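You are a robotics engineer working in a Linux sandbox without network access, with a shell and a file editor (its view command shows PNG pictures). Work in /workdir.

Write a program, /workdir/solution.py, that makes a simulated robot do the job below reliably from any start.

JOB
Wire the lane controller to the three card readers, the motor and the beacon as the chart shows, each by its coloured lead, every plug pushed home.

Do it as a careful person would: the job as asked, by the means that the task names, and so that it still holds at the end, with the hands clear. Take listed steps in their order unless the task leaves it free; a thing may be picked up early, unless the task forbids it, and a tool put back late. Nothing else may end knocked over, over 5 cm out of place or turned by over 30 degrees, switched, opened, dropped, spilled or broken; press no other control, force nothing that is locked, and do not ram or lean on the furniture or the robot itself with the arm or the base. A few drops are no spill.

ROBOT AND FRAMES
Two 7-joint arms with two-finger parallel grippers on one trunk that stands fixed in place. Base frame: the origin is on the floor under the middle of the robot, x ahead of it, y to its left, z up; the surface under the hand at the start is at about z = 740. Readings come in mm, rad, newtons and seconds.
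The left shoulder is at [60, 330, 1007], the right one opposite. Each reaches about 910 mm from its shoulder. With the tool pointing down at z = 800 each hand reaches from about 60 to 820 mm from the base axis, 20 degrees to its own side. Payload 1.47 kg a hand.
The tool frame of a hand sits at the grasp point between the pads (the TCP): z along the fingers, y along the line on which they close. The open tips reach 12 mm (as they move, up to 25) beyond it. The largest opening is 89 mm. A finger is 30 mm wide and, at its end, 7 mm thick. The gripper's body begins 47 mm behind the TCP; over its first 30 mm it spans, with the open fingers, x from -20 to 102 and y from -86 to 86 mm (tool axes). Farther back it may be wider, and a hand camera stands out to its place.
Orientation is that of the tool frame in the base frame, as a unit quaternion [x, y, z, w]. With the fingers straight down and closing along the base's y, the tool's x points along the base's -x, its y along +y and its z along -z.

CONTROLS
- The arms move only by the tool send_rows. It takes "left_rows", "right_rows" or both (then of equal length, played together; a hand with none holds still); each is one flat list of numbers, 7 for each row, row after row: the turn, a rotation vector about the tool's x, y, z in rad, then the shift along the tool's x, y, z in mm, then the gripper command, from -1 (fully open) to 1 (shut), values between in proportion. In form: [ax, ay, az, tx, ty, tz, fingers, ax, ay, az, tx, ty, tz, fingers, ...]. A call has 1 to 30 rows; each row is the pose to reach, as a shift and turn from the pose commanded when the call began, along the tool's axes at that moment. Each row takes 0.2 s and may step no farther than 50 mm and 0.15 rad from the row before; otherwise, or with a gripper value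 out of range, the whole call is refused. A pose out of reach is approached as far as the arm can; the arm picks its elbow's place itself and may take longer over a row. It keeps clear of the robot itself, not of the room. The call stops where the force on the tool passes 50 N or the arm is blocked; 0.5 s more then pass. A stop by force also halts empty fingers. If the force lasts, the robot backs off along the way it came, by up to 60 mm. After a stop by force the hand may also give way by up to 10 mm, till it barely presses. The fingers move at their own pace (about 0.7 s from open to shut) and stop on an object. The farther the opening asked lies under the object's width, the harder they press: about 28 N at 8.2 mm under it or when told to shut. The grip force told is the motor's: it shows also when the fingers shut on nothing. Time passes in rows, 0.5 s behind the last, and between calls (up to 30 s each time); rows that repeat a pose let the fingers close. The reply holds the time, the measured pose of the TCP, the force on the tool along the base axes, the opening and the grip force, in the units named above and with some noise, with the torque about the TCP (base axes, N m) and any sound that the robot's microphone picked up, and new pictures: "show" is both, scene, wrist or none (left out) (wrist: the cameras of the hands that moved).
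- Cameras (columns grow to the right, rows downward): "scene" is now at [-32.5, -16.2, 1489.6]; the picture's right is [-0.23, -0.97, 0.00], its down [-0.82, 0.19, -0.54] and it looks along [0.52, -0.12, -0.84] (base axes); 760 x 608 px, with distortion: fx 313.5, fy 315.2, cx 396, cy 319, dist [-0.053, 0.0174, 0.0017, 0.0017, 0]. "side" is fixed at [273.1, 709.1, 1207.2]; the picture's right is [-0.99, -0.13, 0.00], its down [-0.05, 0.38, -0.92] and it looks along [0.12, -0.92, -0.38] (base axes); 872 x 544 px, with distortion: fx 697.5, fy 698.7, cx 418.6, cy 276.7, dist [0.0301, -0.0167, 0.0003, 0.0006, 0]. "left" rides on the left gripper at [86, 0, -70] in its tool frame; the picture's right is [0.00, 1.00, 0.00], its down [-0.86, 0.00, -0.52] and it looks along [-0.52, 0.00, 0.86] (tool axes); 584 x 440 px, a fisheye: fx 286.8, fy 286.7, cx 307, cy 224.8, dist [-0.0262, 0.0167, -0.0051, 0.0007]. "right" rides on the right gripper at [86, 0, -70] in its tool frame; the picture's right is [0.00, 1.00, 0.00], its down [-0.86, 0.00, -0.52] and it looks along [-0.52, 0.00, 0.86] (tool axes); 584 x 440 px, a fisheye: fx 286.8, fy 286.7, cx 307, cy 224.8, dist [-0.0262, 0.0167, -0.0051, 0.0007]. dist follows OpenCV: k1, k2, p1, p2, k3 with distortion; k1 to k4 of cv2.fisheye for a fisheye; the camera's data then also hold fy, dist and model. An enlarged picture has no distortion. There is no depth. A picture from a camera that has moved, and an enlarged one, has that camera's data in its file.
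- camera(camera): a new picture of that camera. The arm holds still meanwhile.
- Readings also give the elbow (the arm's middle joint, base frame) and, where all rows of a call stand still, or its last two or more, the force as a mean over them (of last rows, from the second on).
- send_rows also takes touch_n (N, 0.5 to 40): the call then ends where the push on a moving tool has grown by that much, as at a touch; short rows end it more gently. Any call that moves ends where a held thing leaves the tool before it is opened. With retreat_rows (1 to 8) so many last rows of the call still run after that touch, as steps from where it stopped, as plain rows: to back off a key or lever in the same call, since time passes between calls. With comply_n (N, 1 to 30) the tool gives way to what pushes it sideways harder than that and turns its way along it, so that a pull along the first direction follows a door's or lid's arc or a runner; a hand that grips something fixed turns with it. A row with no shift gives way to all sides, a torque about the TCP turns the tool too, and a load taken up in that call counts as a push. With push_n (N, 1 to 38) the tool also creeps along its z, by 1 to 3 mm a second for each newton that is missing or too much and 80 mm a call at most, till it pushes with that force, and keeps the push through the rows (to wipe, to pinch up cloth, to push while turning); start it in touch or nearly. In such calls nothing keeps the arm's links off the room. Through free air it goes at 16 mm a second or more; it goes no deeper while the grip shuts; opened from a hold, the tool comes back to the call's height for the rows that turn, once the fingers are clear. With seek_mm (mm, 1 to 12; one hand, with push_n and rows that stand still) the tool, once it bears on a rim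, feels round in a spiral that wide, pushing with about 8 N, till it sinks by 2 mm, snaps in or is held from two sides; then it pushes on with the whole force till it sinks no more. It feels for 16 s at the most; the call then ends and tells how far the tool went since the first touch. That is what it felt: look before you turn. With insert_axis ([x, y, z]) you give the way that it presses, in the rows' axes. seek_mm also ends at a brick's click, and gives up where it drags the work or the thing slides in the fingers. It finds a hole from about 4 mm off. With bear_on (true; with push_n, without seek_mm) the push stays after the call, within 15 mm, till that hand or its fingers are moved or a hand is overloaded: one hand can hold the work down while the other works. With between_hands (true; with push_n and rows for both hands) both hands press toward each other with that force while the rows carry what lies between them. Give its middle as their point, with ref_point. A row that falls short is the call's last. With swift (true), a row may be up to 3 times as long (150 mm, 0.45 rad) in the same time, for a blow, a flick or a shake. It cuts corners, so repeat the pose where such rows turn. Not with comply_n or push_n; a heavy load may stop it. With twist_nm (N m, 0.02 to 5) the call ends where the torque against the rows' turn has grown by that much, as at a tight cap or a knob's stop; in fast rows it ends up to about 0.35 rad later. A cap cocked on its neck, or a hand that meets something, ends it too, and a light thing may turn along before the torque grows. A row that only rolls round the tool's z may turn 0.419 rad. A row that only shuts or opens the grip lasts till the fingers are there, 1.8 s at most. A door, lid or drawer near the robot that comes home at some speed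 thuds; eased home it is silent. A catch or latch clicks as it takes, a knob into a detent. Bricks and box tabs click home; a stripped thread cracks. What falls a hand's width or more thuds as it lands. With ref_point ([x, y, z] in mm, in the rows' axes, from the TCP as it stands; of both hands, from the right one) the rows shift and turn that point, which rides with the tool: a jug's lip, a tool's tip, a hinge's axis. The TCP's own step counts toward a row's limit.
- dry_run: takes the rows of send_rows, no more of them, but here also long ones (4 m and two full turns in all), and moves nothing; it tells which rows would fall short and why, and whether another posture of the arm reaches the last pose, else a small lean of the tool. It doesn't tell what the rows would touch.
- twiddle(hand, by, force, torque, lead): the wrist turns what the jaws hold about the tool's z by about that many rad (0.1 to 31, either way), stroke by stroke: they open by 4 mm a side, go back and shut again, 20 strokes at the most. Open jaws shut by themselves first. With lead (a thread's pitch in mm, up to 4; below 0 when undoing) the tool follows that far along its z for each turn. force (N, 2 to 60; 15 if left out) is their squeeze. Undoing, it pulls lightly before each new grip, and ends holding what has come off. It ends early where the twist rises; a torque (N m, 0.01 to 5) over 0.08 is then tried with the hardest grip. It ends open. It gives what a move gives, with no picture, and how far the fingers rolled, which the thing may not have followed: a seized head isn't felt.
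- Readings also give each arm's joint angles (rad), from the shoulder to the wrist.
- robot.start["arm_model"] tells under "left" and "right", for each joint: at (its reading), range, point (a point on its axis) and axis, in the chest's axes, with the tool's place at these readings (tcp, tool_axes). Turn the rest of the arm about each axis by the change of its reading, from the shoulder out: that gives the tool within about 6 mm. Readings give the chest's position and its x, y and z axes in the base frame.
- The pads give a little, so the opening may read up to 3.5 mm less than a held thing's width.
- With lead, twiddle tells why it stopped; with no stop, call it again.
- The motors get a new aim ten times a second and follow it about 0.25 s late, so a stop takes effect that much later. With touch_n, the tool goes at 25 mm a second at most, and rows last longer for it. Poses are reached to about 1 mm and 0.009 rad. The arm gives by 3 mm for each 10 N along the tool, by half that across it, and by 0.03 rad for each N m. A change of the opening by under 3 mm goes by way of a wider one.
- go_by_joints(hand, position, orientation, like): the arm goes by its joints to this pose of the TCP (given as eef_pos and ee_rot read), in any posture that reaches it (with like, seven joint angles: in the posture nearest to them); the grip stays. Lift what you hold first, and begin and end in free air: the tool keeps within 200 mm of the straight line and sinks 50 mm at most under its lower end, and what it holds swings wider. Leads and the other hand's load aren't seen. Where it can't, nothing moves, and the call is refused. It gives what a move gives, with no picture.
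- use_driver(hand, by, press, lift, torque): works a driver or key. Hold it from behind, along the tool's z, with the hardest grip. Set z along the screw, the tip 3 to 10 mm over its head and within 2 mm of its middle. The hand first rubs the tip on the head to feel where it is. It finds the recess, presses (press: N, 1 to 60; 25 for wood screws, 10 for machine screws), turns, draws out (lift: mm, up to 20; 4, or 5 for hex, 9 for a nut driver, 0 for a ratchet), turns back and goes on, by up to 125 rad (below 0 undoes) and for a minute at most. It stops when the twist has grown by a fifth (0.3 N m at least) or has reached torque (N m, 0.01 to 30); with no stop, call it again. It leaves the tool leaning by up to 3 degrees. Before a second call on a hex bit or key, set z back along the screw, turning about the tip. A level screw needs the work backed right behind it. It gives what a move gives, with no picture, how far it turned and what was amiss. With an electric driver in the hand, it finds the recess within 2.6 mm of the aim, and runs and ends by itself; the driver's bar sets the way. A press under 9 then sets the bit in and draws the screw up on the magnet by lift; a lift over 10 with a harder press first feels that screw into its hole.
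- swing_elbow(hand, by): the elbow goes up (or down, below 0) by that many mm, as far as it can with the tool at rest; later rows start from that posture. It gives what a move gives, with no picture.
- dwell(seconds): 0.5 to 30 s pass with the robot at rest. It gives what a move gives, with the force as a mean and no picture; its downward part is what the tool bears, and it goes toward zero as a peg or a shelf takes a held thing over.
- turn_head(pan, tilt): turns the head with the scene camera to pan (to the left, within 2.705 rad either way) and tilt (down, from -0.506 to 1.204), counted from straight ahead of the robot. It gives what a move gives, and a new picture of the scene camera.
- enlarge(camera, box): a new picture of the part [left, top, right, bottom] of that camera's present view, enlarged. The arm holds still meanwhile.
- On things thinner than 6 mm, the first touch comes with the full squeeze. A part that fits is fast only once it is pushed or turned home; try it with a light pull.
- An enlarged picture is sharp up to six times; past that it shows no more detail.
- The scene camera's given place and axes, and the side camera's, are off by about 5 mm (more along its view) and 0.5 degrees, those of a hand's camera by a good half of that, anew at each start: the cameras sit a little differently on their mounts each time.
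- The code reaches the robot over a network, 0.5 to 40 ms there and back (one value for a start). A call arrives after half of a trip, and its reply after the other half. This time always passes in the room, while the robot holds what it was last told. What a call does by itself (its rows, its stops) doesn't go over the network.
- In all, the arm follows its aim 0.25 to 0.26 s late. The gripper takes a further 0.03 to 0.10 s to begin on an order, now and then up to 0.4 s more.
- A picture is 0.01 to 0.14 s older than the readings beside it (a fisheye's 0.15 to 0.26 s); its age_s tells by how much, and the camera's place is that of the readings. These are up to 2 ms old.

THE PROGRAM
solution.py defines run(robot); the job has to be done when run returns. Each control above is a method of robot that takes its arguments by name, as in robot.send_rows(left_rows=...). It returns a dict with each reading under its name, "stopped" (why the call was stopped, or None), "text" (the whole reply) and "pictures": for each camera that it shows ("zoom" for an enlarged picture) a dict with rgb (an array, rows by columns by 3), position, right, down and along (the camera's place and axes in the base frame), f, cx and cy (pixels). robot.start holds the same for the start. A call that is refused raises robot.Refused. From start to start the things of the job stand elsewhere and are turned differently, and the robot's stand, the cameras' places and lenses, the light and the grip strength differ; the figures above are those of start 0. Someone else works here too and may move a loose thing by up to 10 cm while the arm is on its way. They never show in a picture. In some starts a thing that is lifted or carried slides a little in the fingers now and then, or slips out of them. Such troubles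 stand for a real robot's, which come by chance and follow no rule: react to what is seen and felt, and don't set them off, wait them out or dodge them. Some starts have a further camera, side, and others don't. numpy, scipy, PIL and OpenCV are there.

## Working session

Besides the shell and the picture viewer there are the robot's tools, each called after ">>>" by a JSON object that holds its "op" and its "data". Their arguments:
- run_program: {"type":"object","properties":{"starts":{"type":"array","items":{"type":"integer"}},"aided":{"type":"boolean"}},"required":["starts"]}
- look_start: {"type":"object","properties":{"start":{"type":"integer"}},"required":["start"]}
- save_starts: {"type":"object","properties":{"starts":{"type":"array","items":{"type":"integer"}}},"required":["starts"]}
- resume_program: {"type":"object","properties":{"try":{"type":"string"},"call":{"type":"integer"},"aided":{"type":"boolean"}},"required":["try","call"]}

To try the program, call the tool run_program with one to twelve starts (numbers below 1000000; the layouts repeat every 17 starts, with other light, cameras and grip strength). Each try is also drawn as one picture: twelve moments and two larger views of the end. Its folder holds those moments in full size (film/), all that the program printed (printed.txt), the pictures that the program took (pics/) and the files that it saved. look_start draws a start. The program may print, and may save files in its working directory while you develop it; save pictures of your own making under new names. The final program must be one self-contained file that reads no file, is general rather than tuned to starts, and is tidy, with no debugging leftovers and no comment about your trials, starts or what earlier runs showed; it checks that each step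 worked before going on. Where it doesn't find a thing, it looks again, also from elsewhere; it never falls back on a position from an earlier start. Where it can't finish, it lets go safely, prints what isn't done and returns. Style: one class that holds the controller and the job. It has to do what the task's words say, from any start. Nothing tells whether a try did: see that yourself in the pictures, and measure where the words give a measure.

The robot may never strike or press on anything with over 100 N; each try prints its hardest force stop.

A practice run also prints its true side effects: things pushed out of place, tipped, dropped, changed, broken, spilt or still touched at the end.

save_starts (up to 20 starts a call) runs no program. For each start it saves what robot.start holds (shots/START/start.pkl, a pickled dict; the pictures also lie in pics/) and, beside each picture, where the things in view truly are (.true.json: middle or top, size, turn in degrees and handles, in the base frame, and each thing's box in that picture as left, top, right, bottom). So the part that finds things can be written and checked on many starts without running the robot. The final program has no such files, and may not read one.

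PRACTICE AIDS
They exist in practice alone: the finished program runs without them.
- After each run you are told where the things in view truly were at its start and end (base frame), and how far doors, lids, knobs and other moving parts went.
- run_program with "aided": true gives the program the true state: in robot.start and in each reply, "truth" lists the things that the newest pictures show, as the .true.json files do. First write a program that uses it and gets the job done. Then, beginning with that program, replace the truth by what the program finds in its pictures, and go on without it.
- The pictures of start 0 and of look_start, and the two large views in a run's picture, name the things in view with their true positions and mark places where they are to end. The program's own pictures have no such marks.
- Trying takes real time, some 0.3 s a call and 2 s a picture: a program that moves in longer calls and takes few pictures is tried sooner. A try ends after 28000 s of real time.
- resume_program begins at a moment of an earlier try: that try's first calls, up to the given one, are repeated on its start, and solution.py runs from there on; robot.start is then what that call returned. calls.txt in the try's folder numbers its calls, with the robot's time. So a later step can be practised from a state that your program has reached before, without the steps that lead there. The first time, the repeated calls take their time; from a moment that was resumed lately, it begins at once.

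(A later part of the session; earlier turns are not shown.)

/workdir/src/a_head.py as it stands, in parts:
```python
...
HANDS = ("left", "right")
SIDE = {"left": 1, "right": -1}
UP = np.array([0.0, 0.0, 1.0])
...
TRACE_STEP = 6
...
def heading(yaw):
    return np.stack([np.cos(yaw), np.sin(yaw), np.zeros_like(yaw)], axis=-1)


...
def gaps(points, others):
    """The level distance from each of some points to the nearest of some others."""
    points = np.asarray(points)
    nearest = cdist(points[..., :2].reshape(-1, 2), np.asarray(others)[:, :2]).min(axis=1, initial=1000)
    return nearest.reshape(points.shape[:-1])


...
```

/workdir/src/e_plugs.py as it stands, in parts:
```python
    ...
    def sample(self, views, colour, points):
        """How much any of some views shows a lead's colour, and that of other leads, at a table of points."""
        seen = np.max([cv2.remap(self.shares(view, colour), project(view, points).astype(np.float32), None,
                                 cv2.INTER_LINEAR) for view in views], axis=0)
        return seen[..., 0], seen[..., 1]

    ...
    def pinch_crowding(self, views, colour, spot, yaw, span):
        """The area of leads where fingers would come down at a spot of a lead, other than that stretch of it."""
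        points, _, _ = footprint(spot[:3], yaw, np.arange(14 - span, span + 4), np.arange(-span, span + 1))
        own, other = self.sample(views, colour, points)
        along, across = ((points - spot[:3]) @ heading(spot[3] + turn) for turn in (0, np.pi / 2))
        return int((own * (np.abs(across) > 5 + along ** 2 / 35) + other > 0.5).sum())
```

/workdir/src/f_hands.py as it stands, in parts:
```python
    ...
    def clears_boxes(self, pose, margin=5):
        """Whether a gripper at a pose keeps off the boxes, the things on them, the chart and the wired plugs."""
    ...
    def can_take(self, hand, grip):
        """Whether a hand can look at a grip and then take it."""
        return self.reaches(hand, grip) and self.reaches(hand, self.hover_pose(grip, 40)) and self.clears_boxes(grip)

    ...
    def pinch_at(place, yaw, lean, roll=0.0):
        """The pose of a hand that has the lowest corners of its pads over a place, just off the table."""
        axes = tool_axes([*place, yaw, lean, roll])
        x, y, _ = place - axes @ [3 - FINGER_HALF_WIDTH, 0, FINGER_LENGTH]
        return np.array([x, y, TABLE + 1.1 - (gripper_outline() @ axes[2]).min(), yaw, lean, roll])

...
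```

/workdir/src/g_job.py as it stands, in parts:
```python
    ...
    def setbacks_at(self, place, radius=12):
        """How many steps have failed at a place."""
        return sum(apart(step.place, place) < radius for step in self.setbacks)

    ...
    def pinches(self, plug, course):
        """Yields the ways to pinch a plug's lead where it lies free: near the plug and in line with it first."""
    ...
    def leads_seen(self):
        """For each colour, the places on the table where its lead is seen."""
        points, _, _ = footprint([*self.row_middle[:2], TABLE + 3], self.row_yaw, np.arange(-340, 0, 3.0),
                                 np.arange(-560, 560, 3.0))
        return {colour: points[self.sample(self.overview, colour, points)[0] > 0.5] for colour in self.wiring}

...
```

```bash
cd /workdir && cat src/f_hands.py
```

```text
    # ---- Grips

    def clears_boxes(self, pose, margin=5):
        """Whether a gripper at a pose keeps off the boxes, the things on them, the chart and the wired plugs."""
        points = pose[:3] + gripper_outline() @ tool_axes(pose).T
        depth, height = self.depth(points) + margin, points[:, 2] - TABLE
        taken = [self.side(socket.place) for socket in self.sockets if socket.wired]
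        in_line = (np.abs(self.side(points)[:, None] - taken) < 11).any(axis=1)
        return not ((depth > -45) & (height < 50) & in_line | (depth > 0) & (height < 73)
                    | (depth > 11) & (height < 108) | (depth > 113)).any()

    def can_take(self, hand, grip):
        """Whether a hand can look at a grip and then take it."""
        return self.reaches(hand, grip) and self.reaches(hand, self.hover_pose(grip, 40)) and self.clears_boxes(grip)

    def hover_pose(self, grip, back):
        """A pose above a grip and so far back from it; a higher one where the boxes are near."""
        pose = shifted(grip, 62 * UP - back * heading(grip[3]))
        if not all(self.clears_boxes(shifted(pose, way * heading(grip[3]))) for way in (0, back / 2, back)):
            pose[2] = max(pose[2], TABLE + 145)
        return pose

    @staticmethod
    def hold_for(plug, lean):
        """A grip a little behind a plug's front. The fingertips stay off the table, and above a flanking lead."""
        clearance = 4.4 if plug.flanked and lean < 0.3 else 2.2
        ahead = FINGER_HALF_WIDTH * np.cos(lean) + FINGER_LENGTH * np.sin(lean) - 10
        below = FINGER_LENGTH * np.cos(lean) + FINGER_HALF_WIDTH * np.sin(lean) + clearance - PLUGS[plug.kind].body[2]
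        return Record(lean=lean, offset=np.array([ahead, 0, -below]) @ tool_axes([0, 0, 0, 0, lean, 0]))

    @staticmethod
    def hand_at(plug_pose, hold):
        """The pose of a hand that has a plug at some pose."""
        pose = np.array([*plug_pose[:4], hold.lean - plug_pose[4], 0])
        return shifted(pose, -tool_axes(pose) @ hold.offset)

    @staticmethod
    def pinch_at(place, yaw, lean, roll=0.0):
        """The pose of a hand that has the lowest corners of its pads over a place, just off the table."""
        axes = tool_axes([*place, yaw, lean, roll])
        x, y, _ = place - axes @ [3 - FINGER_HALF_WIDTH, 0, FINGER_LENGTH]
        return np.array([x, y, TABLE + 1.1 - (gripper_outline() @ axes[2]).min(), yaw, lean, roll])

    def hold_on(self, hand, plug_pose):
        """The grip that a hand has on a plug at some pose, which the pads keep in their middle."""
        pose = self.pose(hand)
        return Record(lean=pose[4] + plug_pose[4], offset=(plug_pose[:3] - pose[:3]) @ tool_axes(pose) * [1, 0, 1])

    def held_pose(self):
        """The pose of the plug that is held."""
        pose, hold = self.pose(self.held.hand), self.held.hold
        return np.array([*(pose[:3] + tool_axes(pose) @ hold.offset), pose[3], hold.lean - pose[4], 0])

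    def seat(self, socket, back=0.0, up=0.0):
        """The pose of a plug that is home in a socket, or so far back and up from there."""
        place = self.around(socket.place, [-PLUGS[socket.kind].body[0] - back], [0], [up])[0]
        return np.array([*place, self.row_yaw, 0, 0])

    # ---- Handling

    def hover(self, hand, grip, back, place, span):
        """Looks at a place with a hand that stands above a grip and so far back from it, if it reaches there."""
        self.opening[hand] = WORK_OPENING
        pose = self.hover_pose(grip, back)
        self.approach(hand, pose if self.reaches(hand, pose) else self.hover_pose(grip, min(back, 40)))
        return self.look(hand, self.around(place, [-span, span], [-span, span], [0]))

    def lower(self, hand, grip):
        """Lowers a hovering hand to a grip."""
        if not self.clears_boxes(grip, 2):
            raise Trouble(f"the {hand} hand has no room there")
        self.reach(hand, raised(grip, self.pose(hand)[2] - grip[2]), raised(grip, 22))
        self.ease(hand, grip)

    def let_go(self, hand):
        """Opens a hand a little and draws it back along its fingers."""
        self.held = None
        self.set_fingers(hand, WORK_OPENING)
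        self.move(hand, shifted(self.pose(hand), -35 * self.tool(hand)[1][:, 2]), step=12, rest=0)

    def inspect(self, hand, plug, lean):
        """Measures a plug with a hand's camera: from above, and from the front unless it is in a socket."""
        hold = self.hold_for(plug, lean)
        views = [self.hover(hand, self.hand_at(plug.pose, hold), 100, plug.pose[:3], 70)]
        found = self.find_plugs(views[0], plug.colour, sheet(plug.pose[:3], *self.row_axes[:2], 140, 140, 0.7))
        seen = min(found, key=lambda other: apart(other.pose, plug.pose), default=None)
        if seen is None or apart(seen.pose, plug.pose) > 30:
            raise Trouble(f"a {plug.colour} plug isn't where it was seen")
        if not plug.socket:
            views.append(self.hover(hand, self.hand_at(seen.pose, hold), 0, seen.pose[:3], 40))
            seen = self.fit_plug(views, plug.colour, seen.pose, PROPPED)
            if not TABLE + 4 < seen.pose[2] < TABLE + 25:
                raise Trouble(f"a {plug.colour} plug doesn't lie on the table")
            if seen.pose[2] < TABLE + 10.5:
                seen.pose[[2, 4]] = TABLE + 7, 0
        self.note_leads(views[0], seen)
        return seen

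    def pick(self, step):
        """Takes a plug by its body. The fingers first close just short of it, to feel for a lead between them."""
        hand, plug = step.hand, self.inspect(step.hand, step.plug, step.lean)
        if plug.covered:
            raise Trouble(f"a lead lies across a {plug.colour} plug")
        self.lower(hand, self.hand_at(plug.pose, self.hold_for(plug, step.lean)))
        _, broad, narrow = 2 * np.array(PLUGS[plug.kind].body)
        if plug.flanked and self.set_fingers(hand, broad + 1) > broad + 2:
            raise Trouble(f"a lead lies against a {plug.colour} plug")
        width = self.set_fingers(hand, 0)
        if abs(width - narrow) < min(abs(width - broad), 1.0):
            self.standing.append(plug.pose)
            raise Trouble(f"a {plug.colour} plug stands on its narrow side")
        if abs(width - broad) > 1.5:
            raise Trouble(f"the {hand} hand didn't get hold of a {plug.colour} plug")
        origin = self.seat(step.socket, 130, 7 - SOCKET_HEIGHT) if step.plug.socket else plug.pose
        self.held = Record(hand=hand, colour=plug.colour, hold=self.hold_on(hand, plug.pose), origin=origin)

    def carry(self, plug_pose):
        """Lifts the held plug over the wired ones and brings it to a pose, without tugging at its lead."""
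        start, end = (np.array([*pose[:2], TABLE + 68, pose[3], 0, 0]) for pose in (self.held_pose(), plug_pose))
        clear = [shifted(pose, -max(self.depth(pose[:3]) + 60, 0) * self.row_axes[0]) for pose in (start, end)]
        way = [self.hand_at(pose, self.held.hold) for pose in (start, *clear, end, plug_pose)]
        self.reach(self.held.hand, *way, step=12, turn=0.1, touch_n=5 + 2 * min(self.setbacks_at(self.held.origin), 3))

    def check_hold(self):
        """Looks whether the held plug has slid in the fingers, and allows for it if it is by little."""
        hand, pose = self.held.hand, self.held_pose()
        seen = self.fit_plug([self.look(hand, self.around(pose[:3], [-30, 30], [-30, 30], [0]))], self.held.colour, pose, HELD)
        slide = (seen.pose[:3] - pose[:3]) @ heading(pose[3])
        if seen.fit < 0.55 or not -3.5 < slide < 9:
            raise Trouble(f"the {self.held.colour} plug has slid in the fingers")
        if abs(slide) > 1.5:
            self.held.hold = self.hold_on(hand, shifted(pose, slide * heading(pose[3])))

    def push(self, socket):
        """Feels the held plug into the socket before it and pushes till it snaps home; else draws it back."""
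        hand, pin = self.held.hand, PLUGS[socket.kind].pin[0]
        for width in (4, 7):
            reply = self.call("send_rows", **self.rows(hand, [self.pose(hand)] * 30), push_n=15, seek_mm=width,
                              insert_axis=(self.row_axes[0] @ self.tool(hand)[1]).tolist())
            snapped = any(line.startswith("heard") and "snap" in line for line in reply["text"].splitlines())
            if snapped or self.depth(self.held_pose()[:3]) > self.depth(self.seat(socket, 2.5)[:3]):
                socket.pushed, socket.home = True, None
                return
            ready = self.hand_at(self.seat(socket, pin + 4), self.held.hold)
            way = (ready[:3] - self.pose(hand)[:3]) @ self.row_axes[0]
            self.reach(hand, shifted(self.pose(hand), way * self.row_axes[0]), ready, step=4)
        raise Trouble(f"the {self.held.colour} plug didn't snap home")

    def wire(self, step):
        """Takes a plug to its socket and pushes it home. It comes down close to the face, to push leads aside."""
        self.pick(step)
        if not step.plug.socket:
            pin = PLUGS[step.socket.kind].pin[0]
            self.carry(self.seat(step.socket, pin + 19, 24))
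            self.check_hold()
            self.ease(step.hand, *(self.hand_at(self.seat(step.socket, pin + 3.5, up), self.held.hold) for up in (18, 0)))
        self.push(step.socket)

    def put_back(self):
        """Lays the held plug back where it lay, or else straight down."""
        try:
            self.carry(raised(self.held.origin, 1))
        except Trouble:
            pose = self.held_pose()
            pose[2] = TABLE + 8
            self.move(self.held.hand, self.hand_at(pose, self.held.hold), step=5, touch_n=5)

    def tow(self, step):
        """Pinches a lead behind a plug that can't be taken as it lies, and draws that plug to a free place."""
        hand, colour = step.hand, step.plug.colour
        eye = step.grip[:3] + tool_axes(step.grip) @ self.eyes[hand][0]
        view = self.hover(hand, step.grip, (eye - step.place[:3]) @ heading(step.grip[3]), step.place[:3], 50)
        points, _, across = footprint(step.place[:3], step.place[3], np.arange(-5, 6), np.arange(-16, 16.1, 0.5))
        cover = np.convolve(self.sample([view], colour, points)[0].mean(axis=1), np.ones(7) / 7, "same")
        best = np.argmax(cover - 0.02 * np.abs(across[:, 0]))
        way = points[best].mean(axis=0) - step.place[:3]
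        if cover[best] < 0.55 or self.pinch_crowding([view], colour, shifted(step.place, way), step.grip[3], 20) > 12:
            raise Trouble(f"the {colour} lead doesn't lie free where it was to be pinched")
        grip = shifted(step.grip, way)
        self.lower(hand, grip)
        if not 1.5 < self.set_fingers(hand, 0) < 6:
            raise Trouble(f"the {hand} hand didn't get hold of the {colour} lead")
        self.reach(hand, raised(grip, 20), raised(step.landing, 20), step=8, turn=0.08, touch_n=5)
        self.move(hand, raised(step.landing, 6), step=4, touch_n=4)
```

```bash
cd /workdir && cat src/g_job.py src/z_*.py; cat build.sh; ls dev
```

```text
    # ---- Taking stock

    def in_sockets(self):
        """Looks which of the plugs that were pushed in are still home. Gives those that are in, home or not."""
        plugs = []
        for colour, sockets in self.wiring.items():
            for socket in filter(lambda socket: socket.pushed, sockets):
                view = self.overview[int(self.side(socket.place) < 0)]
                plug = self.fit_plug([view], colour, self.seat(socket, 3), LYING, (1.5, 0.9))
                out = -self.depth(plug.pose[:3]) - PLUGS[socket.kind].body[0]
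                socket.home = np.clip(out, 0, 1.5) if socket.home is None else socket.home
                socket.pushed = plug.fit > 0.4 and out < PLUGS[socket.kind].pin[0]
                socket.wired = socket.pushed and out < socket.home + 1.5
                plug.pose, plug.socket = self.seat(socket, out), socket
                plugs += [plug] * int(socket.pushed)
        return plugs

    def add_loose(self, plugs, views, sides):
        """Adds to some plugs the clearest ones that views of the table show, up to two of each colour."""
        for colour in self.wiring:
            found = []
            for view, side in zip(views, sides):
                middle = self.around([*self.row_middle[:2], TABLE + 7], [-200], [side], [0])[0]
                if sum(plug.colour == colour for plug in plugs) < 2:
                    found += [(plug, view) for plug in
                              self.find_plugs(view, colour, sheet(middle, *self.row_axes[:2], 460, 700, 1.0))]
            for plug, view in sorted(found, key=lambda sighting: -sighting[0].fit):
                mates = [other for other in plugs if other.colour == colour]
                if len(mates) < 2 and all(apart(plug.pose, mate.pose) > 11 for mate in mates):
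                    self.note_leads(view, plug)
                    plugs.append(plug)

    def look_from_above(self, hand, side):
        """A view of one side of the table from a hand."""
        middle = self.around([*self.row_middle[:2], TABLE], [-200], [side], [0])[0]
        self.opening[hand] = FULL_OPENING
        self.approach(hand, np.array([*self.around(middle, [-90], [0], [270])[0], self.row_yaw, 0.5, 0]))
        view = self.look(hand, self.around(middle, [-200, 200], [-330, 330], [0]))
        self.park(hand)
        return view

    def survey(self):
        """Finds all plugs with the scene camera; looks for missing ones with the hands, and along their leads."""
        for hand in HANDS:
            self.park(hand)
        middle, sides = [*self.row_middle[:2], TABLE], (230, -230)
        self.overview = [self.look("scene", self.around(middle, [-370, 50], [side - 290, side + 290], [0])) for side in sides]
        plugs = self.in_sockets()
        self.add_loose(plugs, self.overview, sides)
        for hand in HANDS:
            if len(plugs) < SOCKET_COUNT:
                with suppress(Trouble):
                    self.add_loose(plugs, [self.look_from_above(hand, SIDE[hand] * 280)], [SIDE[hand] * 280])
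        return plugs + [self.far_end(plug) for plug in plugs if sum(other.colour == plug.colour for other in plugs) == 1]

    # ---- Planning

    def setbacks_at(self, place, radius=12):
        """How many steps have failed at a place."""
        return sum(apart(step.place, place) < radius for step in self.setbacks)

    def grips(self, plug):
        """Yields each socket, hand and lean with which a plug can be wired from where it is."""
        sockets = [plug.socket] if plug.socket else [socket for socket in self.wiring[plug.colour] if not socket.pushed]
        for socket, hand, lean in product(sockets, HANDS, (0.1, 0.26, 0.42)):
            hold = self.hold_for(plug, lean)
            if self.reaches(hand, self.hand_at(self.seat(socket), hold)) and self.can_take(hand, self.hand_at(plug.pose, hold)):
                yield socket, hand, lean

    def plan_wiring(self, plug, mate):
        """The handiest way to wire a plug. A lead's first plug goes back along it, uncrossed, to leave its mate free."""
        failed = [step for step in self.setbacks if apart(step.place, plug.pose) < 12]
        steps = []
        for socket, hand, lean in self.grips(plug):
            cost = (100 * abs(lean - (0.1 if plug.flanked else 0.25)) - 0.02 * SIDE[hand] * (socket.place[1] + plug.pose[1])
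                    + sum(100 + 20 * (step.hand == hand) + 20 * (step.socket is socket) for step in failed))
            if not mate.socket:
                way = unit(socket.place - np.mean([other.place for other in self.wiring[plug.colour]], axis=0))
                crossed = (way @ self.row_axes[1] > 0) != ((plug.pose[:3] - mate.pose[:3]) @ plug_axes(plug.pose)[:, 1] > 0)
                cost += 40 * crossed + 40 * (1 + way @ heading(plug.pose[3]))
            steps.append(Record(action=self.wire, plug=plug, place=plug.pose, hand=hand, socket=socket, lean=lean, cost=cost))
        return min(steps, key=lambda step: step.cost, default=None)

    def pinches(self, plug, course):
        """Yields the ways to pinch a plug's lead where it lies free: near the plug and in line with it first."""
        shown = self.sample(self.overview, plug.colour, course[None, :, :3])[0][0] > 0.5
        styles = [(0.26, 0), (0.55, 0), (0.35, 0.4), (0.35, -0.4), (0.55, 0.75), (0.55, -0.75)]
        options = [Record(cost=4 * index + 150 * self.setbacks_at(course[index], 25) + 100 * (lean + abs(skew)),
                          index=index, place=course[index], yaw=course[index, 3] + about, lean=lean, skew=skew)
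                   for index, (lean, skew), about in product(np.flatnonzero(shown[3::2]) * 2 + 3, styles, (np.pi, 0))]
        for option in sorted(options, key=lambda option: option.cost):
            grip = self.pinch_at(option.place[:3], option.yaw + option.skew, option.lean)
            if self.clears_boxes(grip) and self.pinch_crowding(self.overview, plug.colour, option.place, grip[3], 24) < 5:
                yield from (Record(**vars(option), grip=grip, hand=hand) for hand in HANDS
                            if self.can_take(hand, grip) and SIDE[hand] * grip[1] > -220)

    def leads_seen(self):
        """For each colour, the places on the table where its lead is seen."""
        points, _, _ = footprint([*self.row_middle[:2], TABLE + 3], self.row_yaw, np.arange(-340, 0, 3.0),
                                 np.arange(-560, 560, 3.0))
        return {colour: points[self.sample(self.overview, colour, points)[0] > 0.5] for colour in self.wiring}

    def plan_landing(self, plug, mate, pinch, clutter, fixed):
        """Where best to draw a pinched lead in a straight line. Its plug follows like a trailer."""
        rod = (plug.pose[:3] - pinch.place[:3]) * [1, 1, 0]
        rod_yaw, rod_length = np.arctan2(rod[1], rod[0]), np.linalg.norm(rod)
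        lengths, angles = np.meshgrid(np.arange(15, 271, 15), np.linspace(-1.75, 1.75, 15))
        turns = 2 * np.arctan(np.tan(angles / 2) * np.exp(-lengths / rod_length)) - angles
        spots = pinch.place[:3] - lengths[..., None] * heading(rod_yaw - angles)
        places = spots + rod_length * heading(rod_yaw + turns) + 4 * UP
        room = gaps(places, clutter)
        costs = (0.4 * lengths + 30 * np.abs(turns) + 3 * np.maximum(self.depth(places) + 95, 0)
                 + np.maximum(35 + 0.1 * rod_length - room, 0) * 10 + np.maximum(12 - room, 0).cumsum(axis=1) * 3
                 + 500 * (gaps(spots, fixed) < 16).cumsum(axis=1).clip(0, 1))
        allowed = ((gaps(places, [plug.pose]) > 30 + 0.1 * rod_length) & (self.depth(spots) > -300)
                   & (np.abs(self.side(spots)) < self.side(self.sockets[0].place) + 130))
        if mate.socket:
            allowed &= gaps(spots, [mate.pose]) + TRACE_STEP * pinch.index < LEAD_REACH
        rolls = (-1) ** len(self.standing) * np.array([0.95, -0.95]) if plug.standing else [0]
        for at, roll in product(sorted(zip(*np.nonzero(allowed)), key=lambda at: costs[at])[:25], rolls):
            landing = self.unwound(pinch.hand, self.pinch_at(spots[at], pinch.yaw + turns[at], pinch.lean, roll))
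            way = np.linspace(self.unwound(pinch.hand, pinch.grip), landing, 6)
            laid = Record(**{**vars(plug), "pose": np.array([*places[at], plug.pose[3] + turns[at], 0, 0])})
            if (abs(way[-1, 3] - way[0, 3]) < 2.6 and self.can_take(pinch.hand, landing) and any(self.grips(laid))
                    and all(self.clears_boxes(raised(pose, 20)) for pose in way)):
                return Record(action=self.tow, plug=plug, place=pinch.place, hand=pinch.hand, socket=None,
                              grip=pinch.grip, landing=landing, laid=laid, cost=pinch.cost + costs[at])
        return None

    def plan_tow(self, plug, mate):
        """The handiest way to tow a plug to where it can be taken; it is rolled over if it stands on its side."""
        course, seen = self.trace(plug, 300), self.leads_seen()
        own = seen.pop(plug.colour)
        fixed = np.vstack([own[:0]] + [seen[colour] for colour in seen if any(socket.pushed for socket in self.wiring[colour])])
        tows = []
        for pinch in islice(self.pinches(plug, course), 40):
            towed = (gaps(own, [plug.pose]) < 22) | (gaps(own, course[:pinch.index + 8]) < 10)
            tows.append(self.plan_landing(plug, mate, pinch, np.vstack([own[~towed], *seen.values()]), fixed))
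        return min(filter(None, tows), key=lambda tow: tow.cost, default=None)

    def drape(self, colour):
        """Where a lead will hang once it is wired: from its sockets down to a point between them."""
        ends = [self.seat(socket, 14)[:3] for socket in self.wiring[colour]]
        tip = np.mean(ends, axis=0) - np.sqrt(max(LEAD_REACH ** 2 - apart(*ends) ** 2, 0)) / 2 * self.row_axes[0]
        return np.vstack([np.linspace(end, tip, 20) for end in ends])

    def rank(self, pair, plugs):
        """When a lead is to be wired, the lower the sooner.

        One that is begun goes first, then those near the boxes. One waits that lies under a loose lead, or
        that would come to hang over a loose plug.
        """
        if any(plug.socket for plug in pair):
            return -400
        others = [plug for plug in plugs if not plug.socket and plug.colour != pair[0].colour]
        rank = 80 * sum(plug.covered for plug in pair) - max(self.depth(plug.pose[:3]) for plug in pair)
        rank += 90 * sum(gaps([plug.pose], self.drape(pair[0].colour))[0] < 25 for plug in others)
        courses = np.array([self.trace(plug, LEAD_REACH // 2)[:, :3] for plug in pair])
        line = np.linspace(courses[:, :-1], courses[:, 1:], TRACE_STEP, endpoint=False).reshape(1, -1, 3)
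        hidden = sum((self.sample(self.overview, colour, line)[0] > 0.5).sum() for colour in {plug.colour for plug in others})
        return rank + min(8 * hidden, 100)

    def next_step(self, plugs):
        """The next plug to wire or, if the lead whose turn it is has none that can be taken, to tow."""
        tasks = []
        for colour in self.wiring:
            pair = [plug for plug in plugs if plug.colour == colour]
            rank = self.rank(pair, plugs) if pair else 0
            tows_failed = sum(step.socket is None and step.plug.colour == colour for step in self.setbacks)
            for plug, mate in permutations(pair, 2):
                if plug.socket and plug.socket.wired:
                    continue
                plug.standing = any(apart(plug.pose, pose) < 12 for pose in self.standing)
                wiring = None if plug.standing else self.plan_wiring(plug, mate)
                if wiring:
                    tasks.append((rank + wiring.cost + 100 * plug.covered, wiring, plug, mate))
                if not plug.socket:
                    delay = 220 if wiring else 70 + 0.3 * max(self.depth(plug.pose[:3]) + 100, 0)
                    tasks.append((rank + delay + 90 * tows_failed, None, plug, mate))
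        steps = (wiring or self.plan_tow(plug, mate) for _, wiring, plug, mate in sorted(tasks, key=lambda task: task[0]))
        return next(filter(None, steps), None)

    # ---- The job

    def prepare(self):
        """Finds and measures the sockets and reads the chart."""
        for hand in HANDS:
            self.park(hand)
        self.turn_head(np.array([620, -60, TABLE + 30]))
        self.find_sockets()
        self.turn_head(self.row_middle - 100 * self.row_axes[0])
        self.measure_sockets()
        self.wiring = self.read_chart()

    def attempt(self, step):
        """Does a step, and leaves its hand empty and clear whether it works or not."""
        try:
            step.action(step)
        except (Trouble, self.robot.Refused) as trouble:
            print(f"Setback: {trouble}.")
            self.setbacks.append(step)
            if self.held and self.reading[f"{step.hand}_width"] > 8:
                self.put_back()
        finally:
            self.let_go(step.hand)

    def work(self):
        """Does the job, and tells what is left of it."""
        try:
            self.prepare()
            plugs = self.survey()
            for _ in range(MOST_STEPS):
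                step = self.next_step(plugs)
                if step is None:
                    break
                self.attempt(step)
                plugs = self.survey()
        except (Trouble, self.robot.Refused) as trouble:
            print(f"Stopped: {trouble}.")
            for hand in HANDS:
                self.park(hand)
        left = [colour for colour, sockets in self.wiring.items() if not all(socket.wired for socket in sockets)]
        if not self.wiring or left:
            print(f"Not done: these leads aren't wired: {', '.join(left or HUES)}.")
        else:
            print("Done: every plug is home.")


import pickle, time
np.set_printoptions(precision=1,suppress=True,linewidth=220)
LOG=open('log.txt','w',buffering=1)
_print=print
def print(*a,**k):
    _print(*a,file=LOG)
    if str(a[0]).startswith(('Done','Not done','Stopped')): _print(*a)
def _p(x): return str(np.round(np.array(x,float)*[1,1,1,57.3,57.3,57.3][:len(x)],1))
def _pl(x): return '%s %s fit %.2f%s%s%s'%(x.colour,_p(x.pose),getattr(x,'fit',0),' COV'*int(x.covered),' fl'*int(x.flanked),' IN' if x.socket else '')
def _t(w): return '#%d t%.0f'%(w.n,w.reading['time'])
def _true(w,tag):
    r=w.reading
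    if w.held and 'truth' in r:
        g=w.held_pose(); T=[t for t in r['truth'] if t['name']==w.held.colour+' plug']
        if T:
            t=min(T,key=lambda t:np.linalg.norm(t['centre']-g[:3])); print('      TRUE',tag,(t['centre']-g[:3])@plug_axes(g)-[1.5*(w.held.colour not in('red','orange')),0,0],t.get('tilt'))
def _wrap(name,before=None,after=None):
    f=getattr(Wirer,name)
    def g(w,*a,**k):
        if before: before(w,*a,**k)
        r=f(w,*a,**k)
        if after: after(w,r,*a,**k)
        return r
    setattr(Wirer,name,g)
def _survey(w,plugs):
    print(_t(w),'survey wired',''.join(str(int(s.wired)) for s in w.sockets))
    for p in plugs:
        if not(p.socket and p.socket.wired): print('      .',_pl(p))
    d=dict(w.__dict__); d['robot']=None; d['overview']=[]; d['setbacks']=[Record(**{**vars(s),'action':None}) for s in w.setbacks]
    keep=[s.sightings for s in w.sockets]
    for s in w.sockets: s.sightings=[]
    d['reading']={k:v for k,v in w.reading.items() if k!='pictures'}
    d['lenses']={k:{**v,'rgb':v['rgb'][...,:0]} for k,v in w.lenses.items()}
    d['plugs']=plugs; d['zooms']=w.zoom_ids
    pickle.dump(d,open('state_%03d.pkl'%w.n,'wb'))
    w.clock=time.process_time()
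def _step(w,s,plugs):
    if s is None: return
    if s.socket: print(_t(w),'WIRE',_pl(s.plug),'->',[id(x) for x in w.sockets].index(id(s.socket)),s.hand,s.lean)
    else: print(_t(w),'TOW',_pl(s.plug),s.hand,'at',_p(s.place),'grip',_p(s.grip),'to',_p(s.landing),'laid',_p(s.laid.pose[:4]),'cost %.0f'%s.cost,'cpu %.1f'%(time.process_time()-w.clock))
def _fit(w,r,views,colour,guess,doubt,*a):
    if doubt is HELD: print('   held',_p([*((r.pose[:3]-guess[:3])@plug_axes(guess)),*(r.pose[3:]-guess[3:])]),'fit %.2f'%r.fit); _true(w,'carried')
    if doubt is PROPPED: print('   propped fit',_pl(r))
_wrap('survey',after=_survey); _wrap('next_step',after=_step); _wrap('fit_plug',after=_fit)
_wrap('inspect',after=lambda w,r,*a:print('  ',_t(w),'inspected',_pl(r)))
_wrap('lower',after=lambda w,r,h,g:print('  ',_t(w),'lowered miss',_p(w.pose(h)-w.unwound(h,g)),w.reading[h+'_force']))
_wrap('set_fingers',after=lambda w,r,h,o:o<20 and print('  ',_t(w),'took',r,'asked',o,w.reading[h+'_finger_force']))
_wrap('push',after=lambda w,r,s:print('  ',_t(w),'pushed',_p(w.held_pose()-w.seat(s))))
_wrap('look',after=lambda w,r,c,p:setattr(w,'zoom_ids',getattr(w,'zoom_ids',[])+[(w.n,c)]))
_call=Wirer.call
def call(w,control,**a):
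    w.n+=1
    try: r=_call(w,control,**a)
    except Exception as e:
        print('   #%d'%w.n,control,'REFUSED',e); raise
    extra=[l for l in r['text'].split('\n') if l and not l.startswith(('left_','right_','chest','head','time'))]
    with open('moves.txt','a') as f:
        for h in HANDS:
            if h+'_rows' in a or a.get('hand')==h:
                _print('#%d t%.1f'%(w.n,r['time']),control,h,len(a.get(h+'_rows',[]))//7,_p(w.pose(h)),r[h+'_joint angles'],'w',r[h+'_width'],r[h+'_finger_force'],'F',r[h+'_force'],extra,file=f)
    heard=[l for l in extra if l.startswith('heard') or 'out of reach' in l or 'leant' in l]
    if (r['stopped'] or heard) and not (heard==['heard: snap'] and 'seek_mm' in a): print('   !#%d'%w.n,control,(r['stopped'] or '')[:150],heard,[(r[h+'_force'],r[h+'_width']) for h in HANDS if h+'_rows' in a],[l for l in extra if 'first touch' in l])
    elif 'seek_mm' in a: print('   snap',str(r['stopped'])[:18],[l[-18:] for l in extra if 'first touch' in l])
    return r
def _goal(w,hand,*goals,**a):
    with open('moves.txt','a') as f: _print('   goal',*(_p(g) for g in goals),file=f)
_wrap('move',before=_goal)
Wirer.call=call; Wirer.n=0; Wirer.clock=0
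def run(robot):
    w=Wirer(robot)
    w.work()
    L=open('log.txt').read()
    _print('steps',L.count(' WIRE ')+L.count(' TOW '),'tows',L.count(' TOW '),'setbacks',L.count('Setback'),'leant',L.count('leant'),'refused',L.count('REFUSED'))
import pickle
np.set_printoptions(precision=2,suppress=True,linewidth=220)
def _fmt(w,x):
    if isinstance(x,(list,tuple)): return ''.join('\n      '+_fmt(w,y) for y in x)
    if hasattr(x,'fit'): return '%s %s fit %.2f hid %.2f cr %s'%(x.colour,np.round(x.pose*[1,1,1,57.3,57.3,57.3],1),x.fit,x.hidden,getattr(x,'crowding',''))
    if hasattr(x,'socket'): return '%s -> socket %s %s lean %.2f cost %.0f'%(_fmt(w,x.plug),x.socket and [id(s) for s in w.sockets].index(id(x.socket)),x.hand,x.lean,x.cost)
    if isinstance(x,np.ndarray) and x.shape==(6,): return str(np.round(x*[1,1,1,57.3,57.3,57.3],1))
    return str(x)
def note(w,tag,x=None,text=False):
    r=w.reading; h=next((h for h in HANDS if h not in w.parked),'left')
    print('#%d t%.0f'%(w.n,r['time']),tag,_fmt(w,x),'' if tag in('survey','way') else '| w %s F %s'%(r[h+'_width'],r[h+'_force']))
    if w.held and tag in('gripped','carried') and 'truth' in r:
        g=w.plug_in(w.held.hand,w.held.hold)
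        T=[t for t in r['truth'] if t['name']==w.held.colour+' plug']
        if T:
            t=min(T,key=lambda t:np.linalg.norm(t['centre']-g[:3])); print('      TRUE',(t['centre']-g[:3])@plug_axes(g),t.get('tilt'),t.get('foot_top_z'))
    if text: print(*('      '+l+'\n' for l in r['text'].split('\n') if l and 'joints allow' not in l and not l.startswith(('left_','right_','chest','head','time'))),end='')
    if tag=='survey':
        d=dict(w.__dict__); d['robot']=d['overview']=None
        d['sockets'],d['wiring']=pickle.loads(pickle.dumps((w.sockets,w.wiring)))
        for s in d['sockets']: s.sightings=[]
        d['reading']={k:v for k,v in r.items() if k!='pictures'}
        pickle.dump(d,open('state_%03d.pkl'%w.n,'wb'))
_call=Wirer.call
def call(w,control,**a):
    w.n=getattr(w,'n',0)+1
    try: r=_call(w,control,**a)
    except Exception as e:
        print('   #%d'%w.n,control,'REFUSED',e); raise
    with open('moves.txt','a') as f:
        for h in HANDS:
            if h+'_rows' in a or a.get('hand')==h:
                print('#%d t%.1f'%(w.n,r['time']),control,h,len(a.get(h+'_rows',[]))//7,_fmt(w,w.pose(h)),r[h+'_joint angles'],'w',r[h+'_width'],r[h+'_finger_force'],'F',r[h+'_force'],[l for l in r['text'].split('\n') if l and not l.startswith(('left_','right_','chest','head','time'))],file=f)
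    heard=[l for l in r['text'].split('\n') if l.startswith('heard')]
    if r['stopped'] or heard: print('   #%d'%w.n,control,r['stopped'],heard,{h:(r[h+'_force'],r[h+'_width']) for h in HANDS if h+'_rows' in a})
    return r
_move=Wirer.move
def move(w,hand,*goals,**a):
    with open('moves.txt','a') as f: print('   goal',*(_fmt(w,np.array(g,float)) for g in goals),file=f)
    return _move(w,hand,*goals,**a)
Wirer.move=move
Wirer.note=note; Wirer.call=call; Wirer.n=0
def run(robot):
    w=Wirer(robot); w.prepare(); h='left'
    def say(t): r=w.reading; print('   ',t,w.pose(h)[:3],'w',r[h+'_width'],'ff',r[h+'_finger_force'],'F',r[h+'_force'])
    for k,(lean,off,gap) in enumerate(((0,0,0.8),(0.26,0,0.8),(0.55,0,0.8),(0.55,0.75,0.8),(0.3,0.45,0.8),(0,0,1.6),(0.55,0.75,0.0))):
        plug=max((p for p in w.survey() if p.colour=='green'),key=lambda p:p.pose[0]); w.note('plug',plug)
        c=w.trace(w.overview,plug)[8]; print(lean,off,gap,c)
        pose=np.array([0,0,0,c[3]+np.pi+off,lean,0]); A=tool_axes(pose)
        x=-12*min(1,lean/0.25)
        pose[:3]=c[:3]-A@[x,0,FINGER_LENGTH]; pose[2]=TABLE+gap+FINGER_LENGTH*np.cos(lean)+15*np.sin(lean)
        w.opening[h]=20
        w.approach(h,pose+[0,0,60,0,0,0]); w.reach(h,pose+[0,0,10,0,0,0],rest=1)
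        w.move(h,pose,step=3,touch_n=4); say('down'); w.move(h,pose); say('down')
        w.set_fingers(h,0); say('shut'); w.look(h,w.around(c[:3],[-35,35],[-35,35],[0]))
        w.move(h,pose+[0,0,15,0,0,0],step=8); say('up')
        q=pose+[*(heading(c[3])*25*(-1)**k)[:2],15,0,0,0]
        w.move(h,q,step=8); say('pulled'); w.look(h,w.around(c[:3]+q[:3]-pose[:3],[-35,35],[-35,35],[0]))
        w.move(h,q-[0,0,12,0,0,0],step=8); w.let_go(h)
    w.note('plug',max((p for p in w.survey() if p.colour=='green'),key=lambda p:p.pose[0]))


def run(robot):
    Wirer(robot).work()
import pickle
np.set_printoptions(precision=2,suppress=True,linewidth=220)
def _fmt(w,x):
    if isinstance(x,(list,tuple)): return ''.join('\n      '+_fmt(w,y) for y in x)
    if hasattr(x,'fit'): return '%s %s fit %.2f hid %.2f cr %s'%(x.colour,np.round(x.pose*[1,1,1,57.3,57.3,57.3],1),x.fit,x.hidden,getattr(x,'crowding',''))
    if hasattr(x,'socket'): return '%s -> socket %s %s lean %.2f cost %.0f'%(_fmt(w,x.plug),x.socket and [id(s) for s in w.sockets].index(id(x.socket)),x.hand,x.lean,x.cost)
    if isinstance(x,np.ndarray) and x.shape==(6,): return str(np.round(x*[1,1,1,57.3,57.3,57.3],1))
    return str(x)
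def note(w,tag,x=None,text=False):
    r=w.reading; h=next((h for h in HANDS if h not in w.parked),'left')
    print('#%d t%.0f'%(w.n,r['time']),tag,_fmt(w,x),'' if tag in('survey','way') else '| w %s F %s'%(r[h+'_width'],r[h+'_force']))
    if w.held and tag in('gripped','carried') and 'truth' in r:
        g=w.plug_in(w.held.hand,w.held.hold)
        T=[t for t in r['truth'] if t['name']==w.held.colour+' plug']
        if T:
            t=min(T,key=lambda t:np.linalg.norm(t['centre']-g[:3])); print('      TRUE',(t['centre']-g[:3])@plug_axes(g),t.get('tilt'),t.get('foot_top_z'))
    if text: print(*('      '+l+'\n' for l in r['text'].split('\n') if l and 'joints allow' not in l and not l.startswith(('left_','right_','chest','head','time'))),end='')
    if tag=='survey':
        d=dict(w.__dict__); d['robot']=d['overview']=None
        d['sockets'],d['wiring']=pickle.loads(pickle.dumps((w.sockets,w.wiring)))
        for s in d['sockets']: s.sightings=[]
        d['reading']={k:v for k,v in r.items() if k!='pictures'}
        pickle.dump(d,open('state_%03d.pkl'%w.n,'wb'))
_call=Wirer.call
def call(w,control,**a):
    w.n=getattr(w,'n',0)+1
    try: r=_call(w,control,**a)
    except Exception as e:
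        print('   #%d'%w.n,control,'REFUSED',e); raise
    with open('moves.txt','a') as f:
        for h in HANDS:
            if h+'_rows' in a or a.get('hand')==h:
                print('#%d t%.1f'%(w.n,r['time']),control,h,len(a.get(h+'_rows',[]))//7,_fmt(w,w.pose(h)),r[h+'_joint angles'],'w',r[h+'_width'],r[h+'_finger_force'],'F',r[h+'_force'],[l for l in r['text'].split('\n') if l and not l.startswith(('left_','right_','chest','head','time'))],file=f)
    heard=[l for l in r['text'].split('\n') if l.startswith('heard')]
    if r['stopped'] or heard: print('   #%d'%w.n,control,r['stopped'],heard,{h:(r[h+'_force'],r[h+'_width']) for h in HANDS if h+'_rows' in a})
    return r
_move=Wirer.move
def move(w,hand,*goals,**a):
    with open('moves.txt','a') as f: print('   goal',*(_fmt(w,np.array(g,float)) for g in goals),file=f)
    return _move(w,hand,*goals,**a)
Wirer.move=move
Wirer.note=note; Wirer.call=call; Wirer.n=0
def run(robot):
    w=Wirer(robot); w.prepare()
#!/bin/bash
cd /workdir; cat src/[a-g]_*.py src/${1:-z_debug}.py > solution.py; python3 -c "import solution"
base.py
cam.py
k1.py
k2.py
kin.py
lg.sh
lib0.py
links.py
log.sh
off.py
s1.py
sheet.py
steps.py
t_plan.py
t_plugs.py
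t_top.py
t_trace.py
t_views.py
t_wired.py
```

```bash
cd /workdir && cat dev/t_plan.py dev/steps.py dev/lg.sh dev/links.py; ls; ls runs 2>/dev/null | head -30
```

```text
import sys; sys.path.insert(0,'dev')
from steps import *
import time
def draw(w,views,plugs,step,label=''):
    im,px=top(w,views); I=lambda p:tuple(np.round(px(p)).astype(int))
    for p in plugs:
        if not p.socket: cv2.line(im,I(p.pose),I(p.pose[:3]+30*S.heading(p.pose[3])),(255,0,0) if p.covered else (0,0,255) if p.flanked else (0,0,0),1+int(p.covered),cv2.LINE_AA)
    if step is not None:
        cv2.circle(im,I(step.plug.pose),13,(255,0,255),1,cv2.LINE_AA)
        if step.socket is None:
            fingers(im,px,step.grip,(255,0,255)); fingers(im,px,step.landing,(0,255,255))
            cv2.arrowedLine(im,I(step.grip),I(step.landing),(0,255,255),1,cv2.LINE_AA)
            q=step.laid.pose; cv2.arrowedLine(im,I(q[:3]-14*S.heading(q[3])),I(q[:3]+27*S.heading(q[3])),(255,0,255),2,cv2.LINE_AA)
        else: cv2.line(im,I(step.plug.pose),I(step.socket.place),(255,0,255),1,cv2.LINE_AA)
    cv2.putText(im,label,(5,240),0,0.6,(255,0,255),1)
    return im
if __name__=='__main__':
  ims=[]
  for a in sys.argv[1:]:
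    run,idx=a.split(':'); all_=load(run)
    for i in idx.split(','):
        force=i[-1]=='t'; k,w,pp=all_[int(i.rstrip('t'))]
        w.overview=views=[w.view_of('scene',pic(p)) for p in pp]; w.setbacks=[]
        for s in w.sockets: s.home=None
        t=time.time(); plugs=w.in_sockets(); w.add_loose(plugs,views,(230,-230)); t1=time.time()
        step=w.next_step(plugs)
        while force and step and step.socket and len(w.setbacks)<6: w.setbacks.append(step); step=w.next_step(plugs)
        print(run,i,k,len(plugs),'%.1f %.1f'%(t1-t,time.time()-t1),step and (step.plug.colour,step.hand,getattr(step,'lean','tow'),int(step.cost)))
        ims.append(draw(w,views,plugs,step,f'{run} {i}'))
  save([ims[i:i+3] for i in range(0,len(ims),3)])
"""python3 dev/steps.py RUN [first last] : top views of each survey with the step taken"""
import sys; sys.path.insert(0,'dev')
from off import *
import re
def load(run):
    calls=[l.split() for l in open(f'runs/{run}/calls.txt') if l[0].isdigit()]
    pics=sorted(glob.glob(f'runs/{run}/pics/*_zoom.png'))
    out=[]
    for f in sorted(glob.glob(f'runs/{run}/state_*.pkl')):
        k=int(f[-7:-4]); w=st(run,k)
        sc=[i for i,(n,c) in enumerate(w.zooms) if c=='scene'][-2:]
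        out.append((k,w,[pics[i] for i in sc]))
    return out
def zoom(run,n):
    w=st(run,int(sorted(glob.glob(f'runs/{run}/state_*.pkl'))[-1][-7:-4]))
    pics=sorted(glob.glob(f'runs/{run}/pics/*_zoom.png'))
    return [(c,pics[i]) for i,(m,c) in enumerate(w.zooms) if m==n][0]
def top(w,views,g=1.6,W=1000,H=400):
    mid=np.array([*w.row_middle[:2],743.])-160*w.row_axes[0]
    grid=S.sheet(mid,-w.row_axes[1],-w.row_axes[0],W,H,g)
    a,b=[S.flatten(v,v.rgb,grid) for v in views]
    im=np.where(cv2.erode(a.any(2).astype(np.uint8),np.ones((3,3)))[...,None]>0,a,b)
    inv=np.linalg.pinv(grid.frame[:,:2])
    return np.ascontiguousarray(im),lambda p:((np.array(p)[...,:3]-grid.frame[:,2])@inv.T)
def vec(s): return np.array([float(x) for x in s.split()])*[1,1,1,1/57.3,1/57.3,1/57.3][:len(s.split())]
def fingers(im,px,g,c):
    for sg in (1,-1):
        P=g[:3]+np.array([[x,sg*y,24.5] for x,y in ((-15,12),(15,12),(15,19),(-15,19))])@S.tool_axes(g).T
        cv2.polylines(im,[np.round(px(P)).astype(np.int32)],True,c,1,cv2.LINE_AA)
if __name__=='__main__':
    run=sys.argv[1]; L=open(f'runs/{run}/log.txt').read().split('\n'); ims=[]
    all_=load(run)
    idx=[int(x) for x in sys.argv[2].split(',')] if len(sys.argv)>2 and ',' in sys.argv[2] else range(int(sys.argv[2]),int(sys.argv[3])) if len(sys.argv)>3 else range(len(all_))
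    for i in idx:
        if i>=len(all_): break
        k,w,pp=all_[i]; views=[w.view_of('scene',pic(p)) for p in pp]
        im,px=top(w,views); I=lambda p:tuple(np.round(px(p)).astype(int))
        for p in w.plugs:
            if not p.socket: cv2.line(im,I(p.pose),I(p.pose[:3]+30*S.heading(p.pose[3])),(0,0,0),1,cv2.LINE_AA)
        for l in L:
            if l.startswith(f'#{k} ') and (' TOW ' in l or ' WIRE ' in l):
                V=[vec(s) for s in re.findall(r'\[([^\]]*)\]',l)]
                cv2.circle(im,I(V[0]),13,(255,0,255),1,cv2.LINE_AA)
                if ' TOW ' in l:
                    fingers(im,px,V[2],(255,0,255)); fingers(im,px,V[3],(0,255,255)); cv2.arrowedLine(im,I(V[2]),I(V[3]),(0,255,255),1,cv2.LINE_AA)
        cv2.putText(im,f'{i} #{k}',(5,240),0,0.6,(255,0,255),1); ims.append(im)
    save([ims[i:i+3] for i in range(0,len(ims),3)])
#!/bin/bash
# compact log
grep -v '^      \. \|propped fit\|^   held \|TRUE carried\|^   snap\| pushed \| survey ' runs/$1/log.txt | sed -E 's/ +/ /g; s/\[ /[/g; s/([0-9]{2})\.[0-9]*/\1/g; s/ 0\. 0\. \]/]/; s/: the force on the tool changed by as much as was asked.*as th/ touch/; s/t[0-9]+ //' | cut -c1-170
import sys,re; sys.path.insert(0,'dev')
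from kin import *
np.set_printoptions(precision=0,suppress=True,linewidth=200)
def moves(run):
    n=int(run.split('start')[1]); st=pickle.load(open(f'shots/{n%17}/start.pkl','rb'))
    arms={h:Arm(st,h) for h in ('left','right')}
    for l in open(f'runs/{run}/moves.txt'):
        if l[0]!='#': continue
        t=l.split(); h=t[3]; V=re.findall(r'\[([^\]]*)\]',l)
        q=np.array(eval(V[1])); pose=np.array(V[0].split(),float)
        tcp,R,P,A=arms[h].fk(q)
        yield int(t[0][1:]),t[2],h,pose,q,tcp,P,l
if __name__=='__main__':
  for run in sys.argv[1:]:
    M=list(moves(run))
    for h,sg in (('left',1),('right',-1)):
        m=[x for x in M if x[2]==h]
        out=[(sg*x[6][:,1]).max() for x in m]; i=np.argmax(out)
        print(run,h,'outmost %.0f'%out[i],'#%d'%m[i][0],'p90 %.0f'%np.percentile(out,90),'lowest elbow %.0f'%min(x[6][3,2] for x in m),'max|q1| %.1f'%max(abs(x[4][0]) for x in m),'min q6 %.1f'%min(x[4][5] for x in m))
    for x in M:
        if 'leant' in x[7]: print('  #',x[0],x[6][[3,4,6]].tolist().__repr__()[:0],x[6][3],x[6][4],x[6][6],x[5])
build.sh
dev
log.txt
pics
runs
shots
solution.py
src
src_v1
src_v2
start0
v
002_start0
003_start0
004_start0
005_start0
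006_start0
008_start1
008_start2
009_start3
009_start4
009_start5
009_start6
010_start3
011_start3
012_start3
012_start5
012_start7
012_start8
013_start13
014_start13
014_start5
015_start13
016_start0
016_start10
016_start8
016_start9
```

```bash
cd /workdir && python3 - <<'EOF'
import re
p='src/g_job.py'; s=open(p).read()
old=s[s.index("    def pinches(self, plug, course):"):s.index("    def leads_seen(self):")]
new='''    def pinches(self, plug, course):
        """Yields the ways to pinch a plug's lead where it lies free: near the plug and in line with it first."""
        shown = self.sample(self.overview, plug.colour, course[None, :, :3])[0][0] > 0.5
        reach = gaps(course, [plug.pose])
        slack = reach[0] + TRACE_STEP * np.arange(len(course)) - reach
        styles = [(0.26, 0), (0.55, 0), (0.35, 0.4), (0.35, -0.4), (0.55, 0.75), (0.55, -0.75)]
        options = [Record(cost=4 * (index + slack[index]) + 150 * self.setbacks_at(course[index], 25) + 100 * (lean + abs(skew)),
                          index=index, slack=slack[index], place=course[index], yaw=course[index, 3] + about, lean=lean, skew=skew)
                   for index, (lean, skew), about in product(np.flatnonzero(shown[3::2]) * 2 + 3, styles, (np.pi, 0))]
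        for option in sorted(options, key=lambda option: option.cost):
            grip = self.pinch_at(option.place[:3], option.yaw + option.skew, option.lean)
            if self.clears_boxes(grip) and self.pinch_crowding(self.overview, plug.colour, option.place, grip[3], 24) < 5:
                yield from (Record(**vars(option), grip=grip, hand=hand) for hand in HANDS
                            if self.can_take(hand, grip) and SIDE[hand] * grip[1] > -220)

'''
s=s.replace(old,new)
s=s.replace('''        spots = pinch.place[:3] - lengths[..., None] * heading(rod_yaw - angles)
        places = spots + rod_length * heading(rod_yaw + turns) + 4 * UP
''','''        spots = pinch.place[:3] - (lengths[..., None] + 0.7 * pinch.slack) * heading(rod_yaw - angles)
        places = spots + (rod_length + 0.7 * pinch.slack) * heading(rod_yaw + turns) + 4 * UP
''')
open(p,'w').write(s)
EOF
./build.sh; rm -f v/t.png; python3 dev/t_plan.py 016_start9:0,6,12 016_start10:0,9,14 016_start0:0,4,8
```

```text
016_start9 0 34 10 6.4 2.6 ('yellow', 'left', 0.26, 36)
016_start9 6 130 10 3.8 1.3 ('orange', 'right', 0.26, -6)
016_start9 12 213 9 6.0 1.2 ('red', 'right', 0.1, -11)
016_start10 0 38 10 6.0 2.5 ('orange', 'right', 0.26, 1)
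016_start10 9 165 10 3.0 1.5 ('yellow', 'left', 0.1, -7)
016_start10 14 247 10 2.4 1.9 ('blue', 'left', 'tow', 228)
016_start0 0 30 10 5.1 2.4 ('orange', 'right', 0.26, -1)
016_start0 4 107 9 4.5 1.4 ('red', 'right', 0.26, -11)
016_start0 8 173 9 5.4 1.4 ('blue', 'right', 0.1, -2)
```

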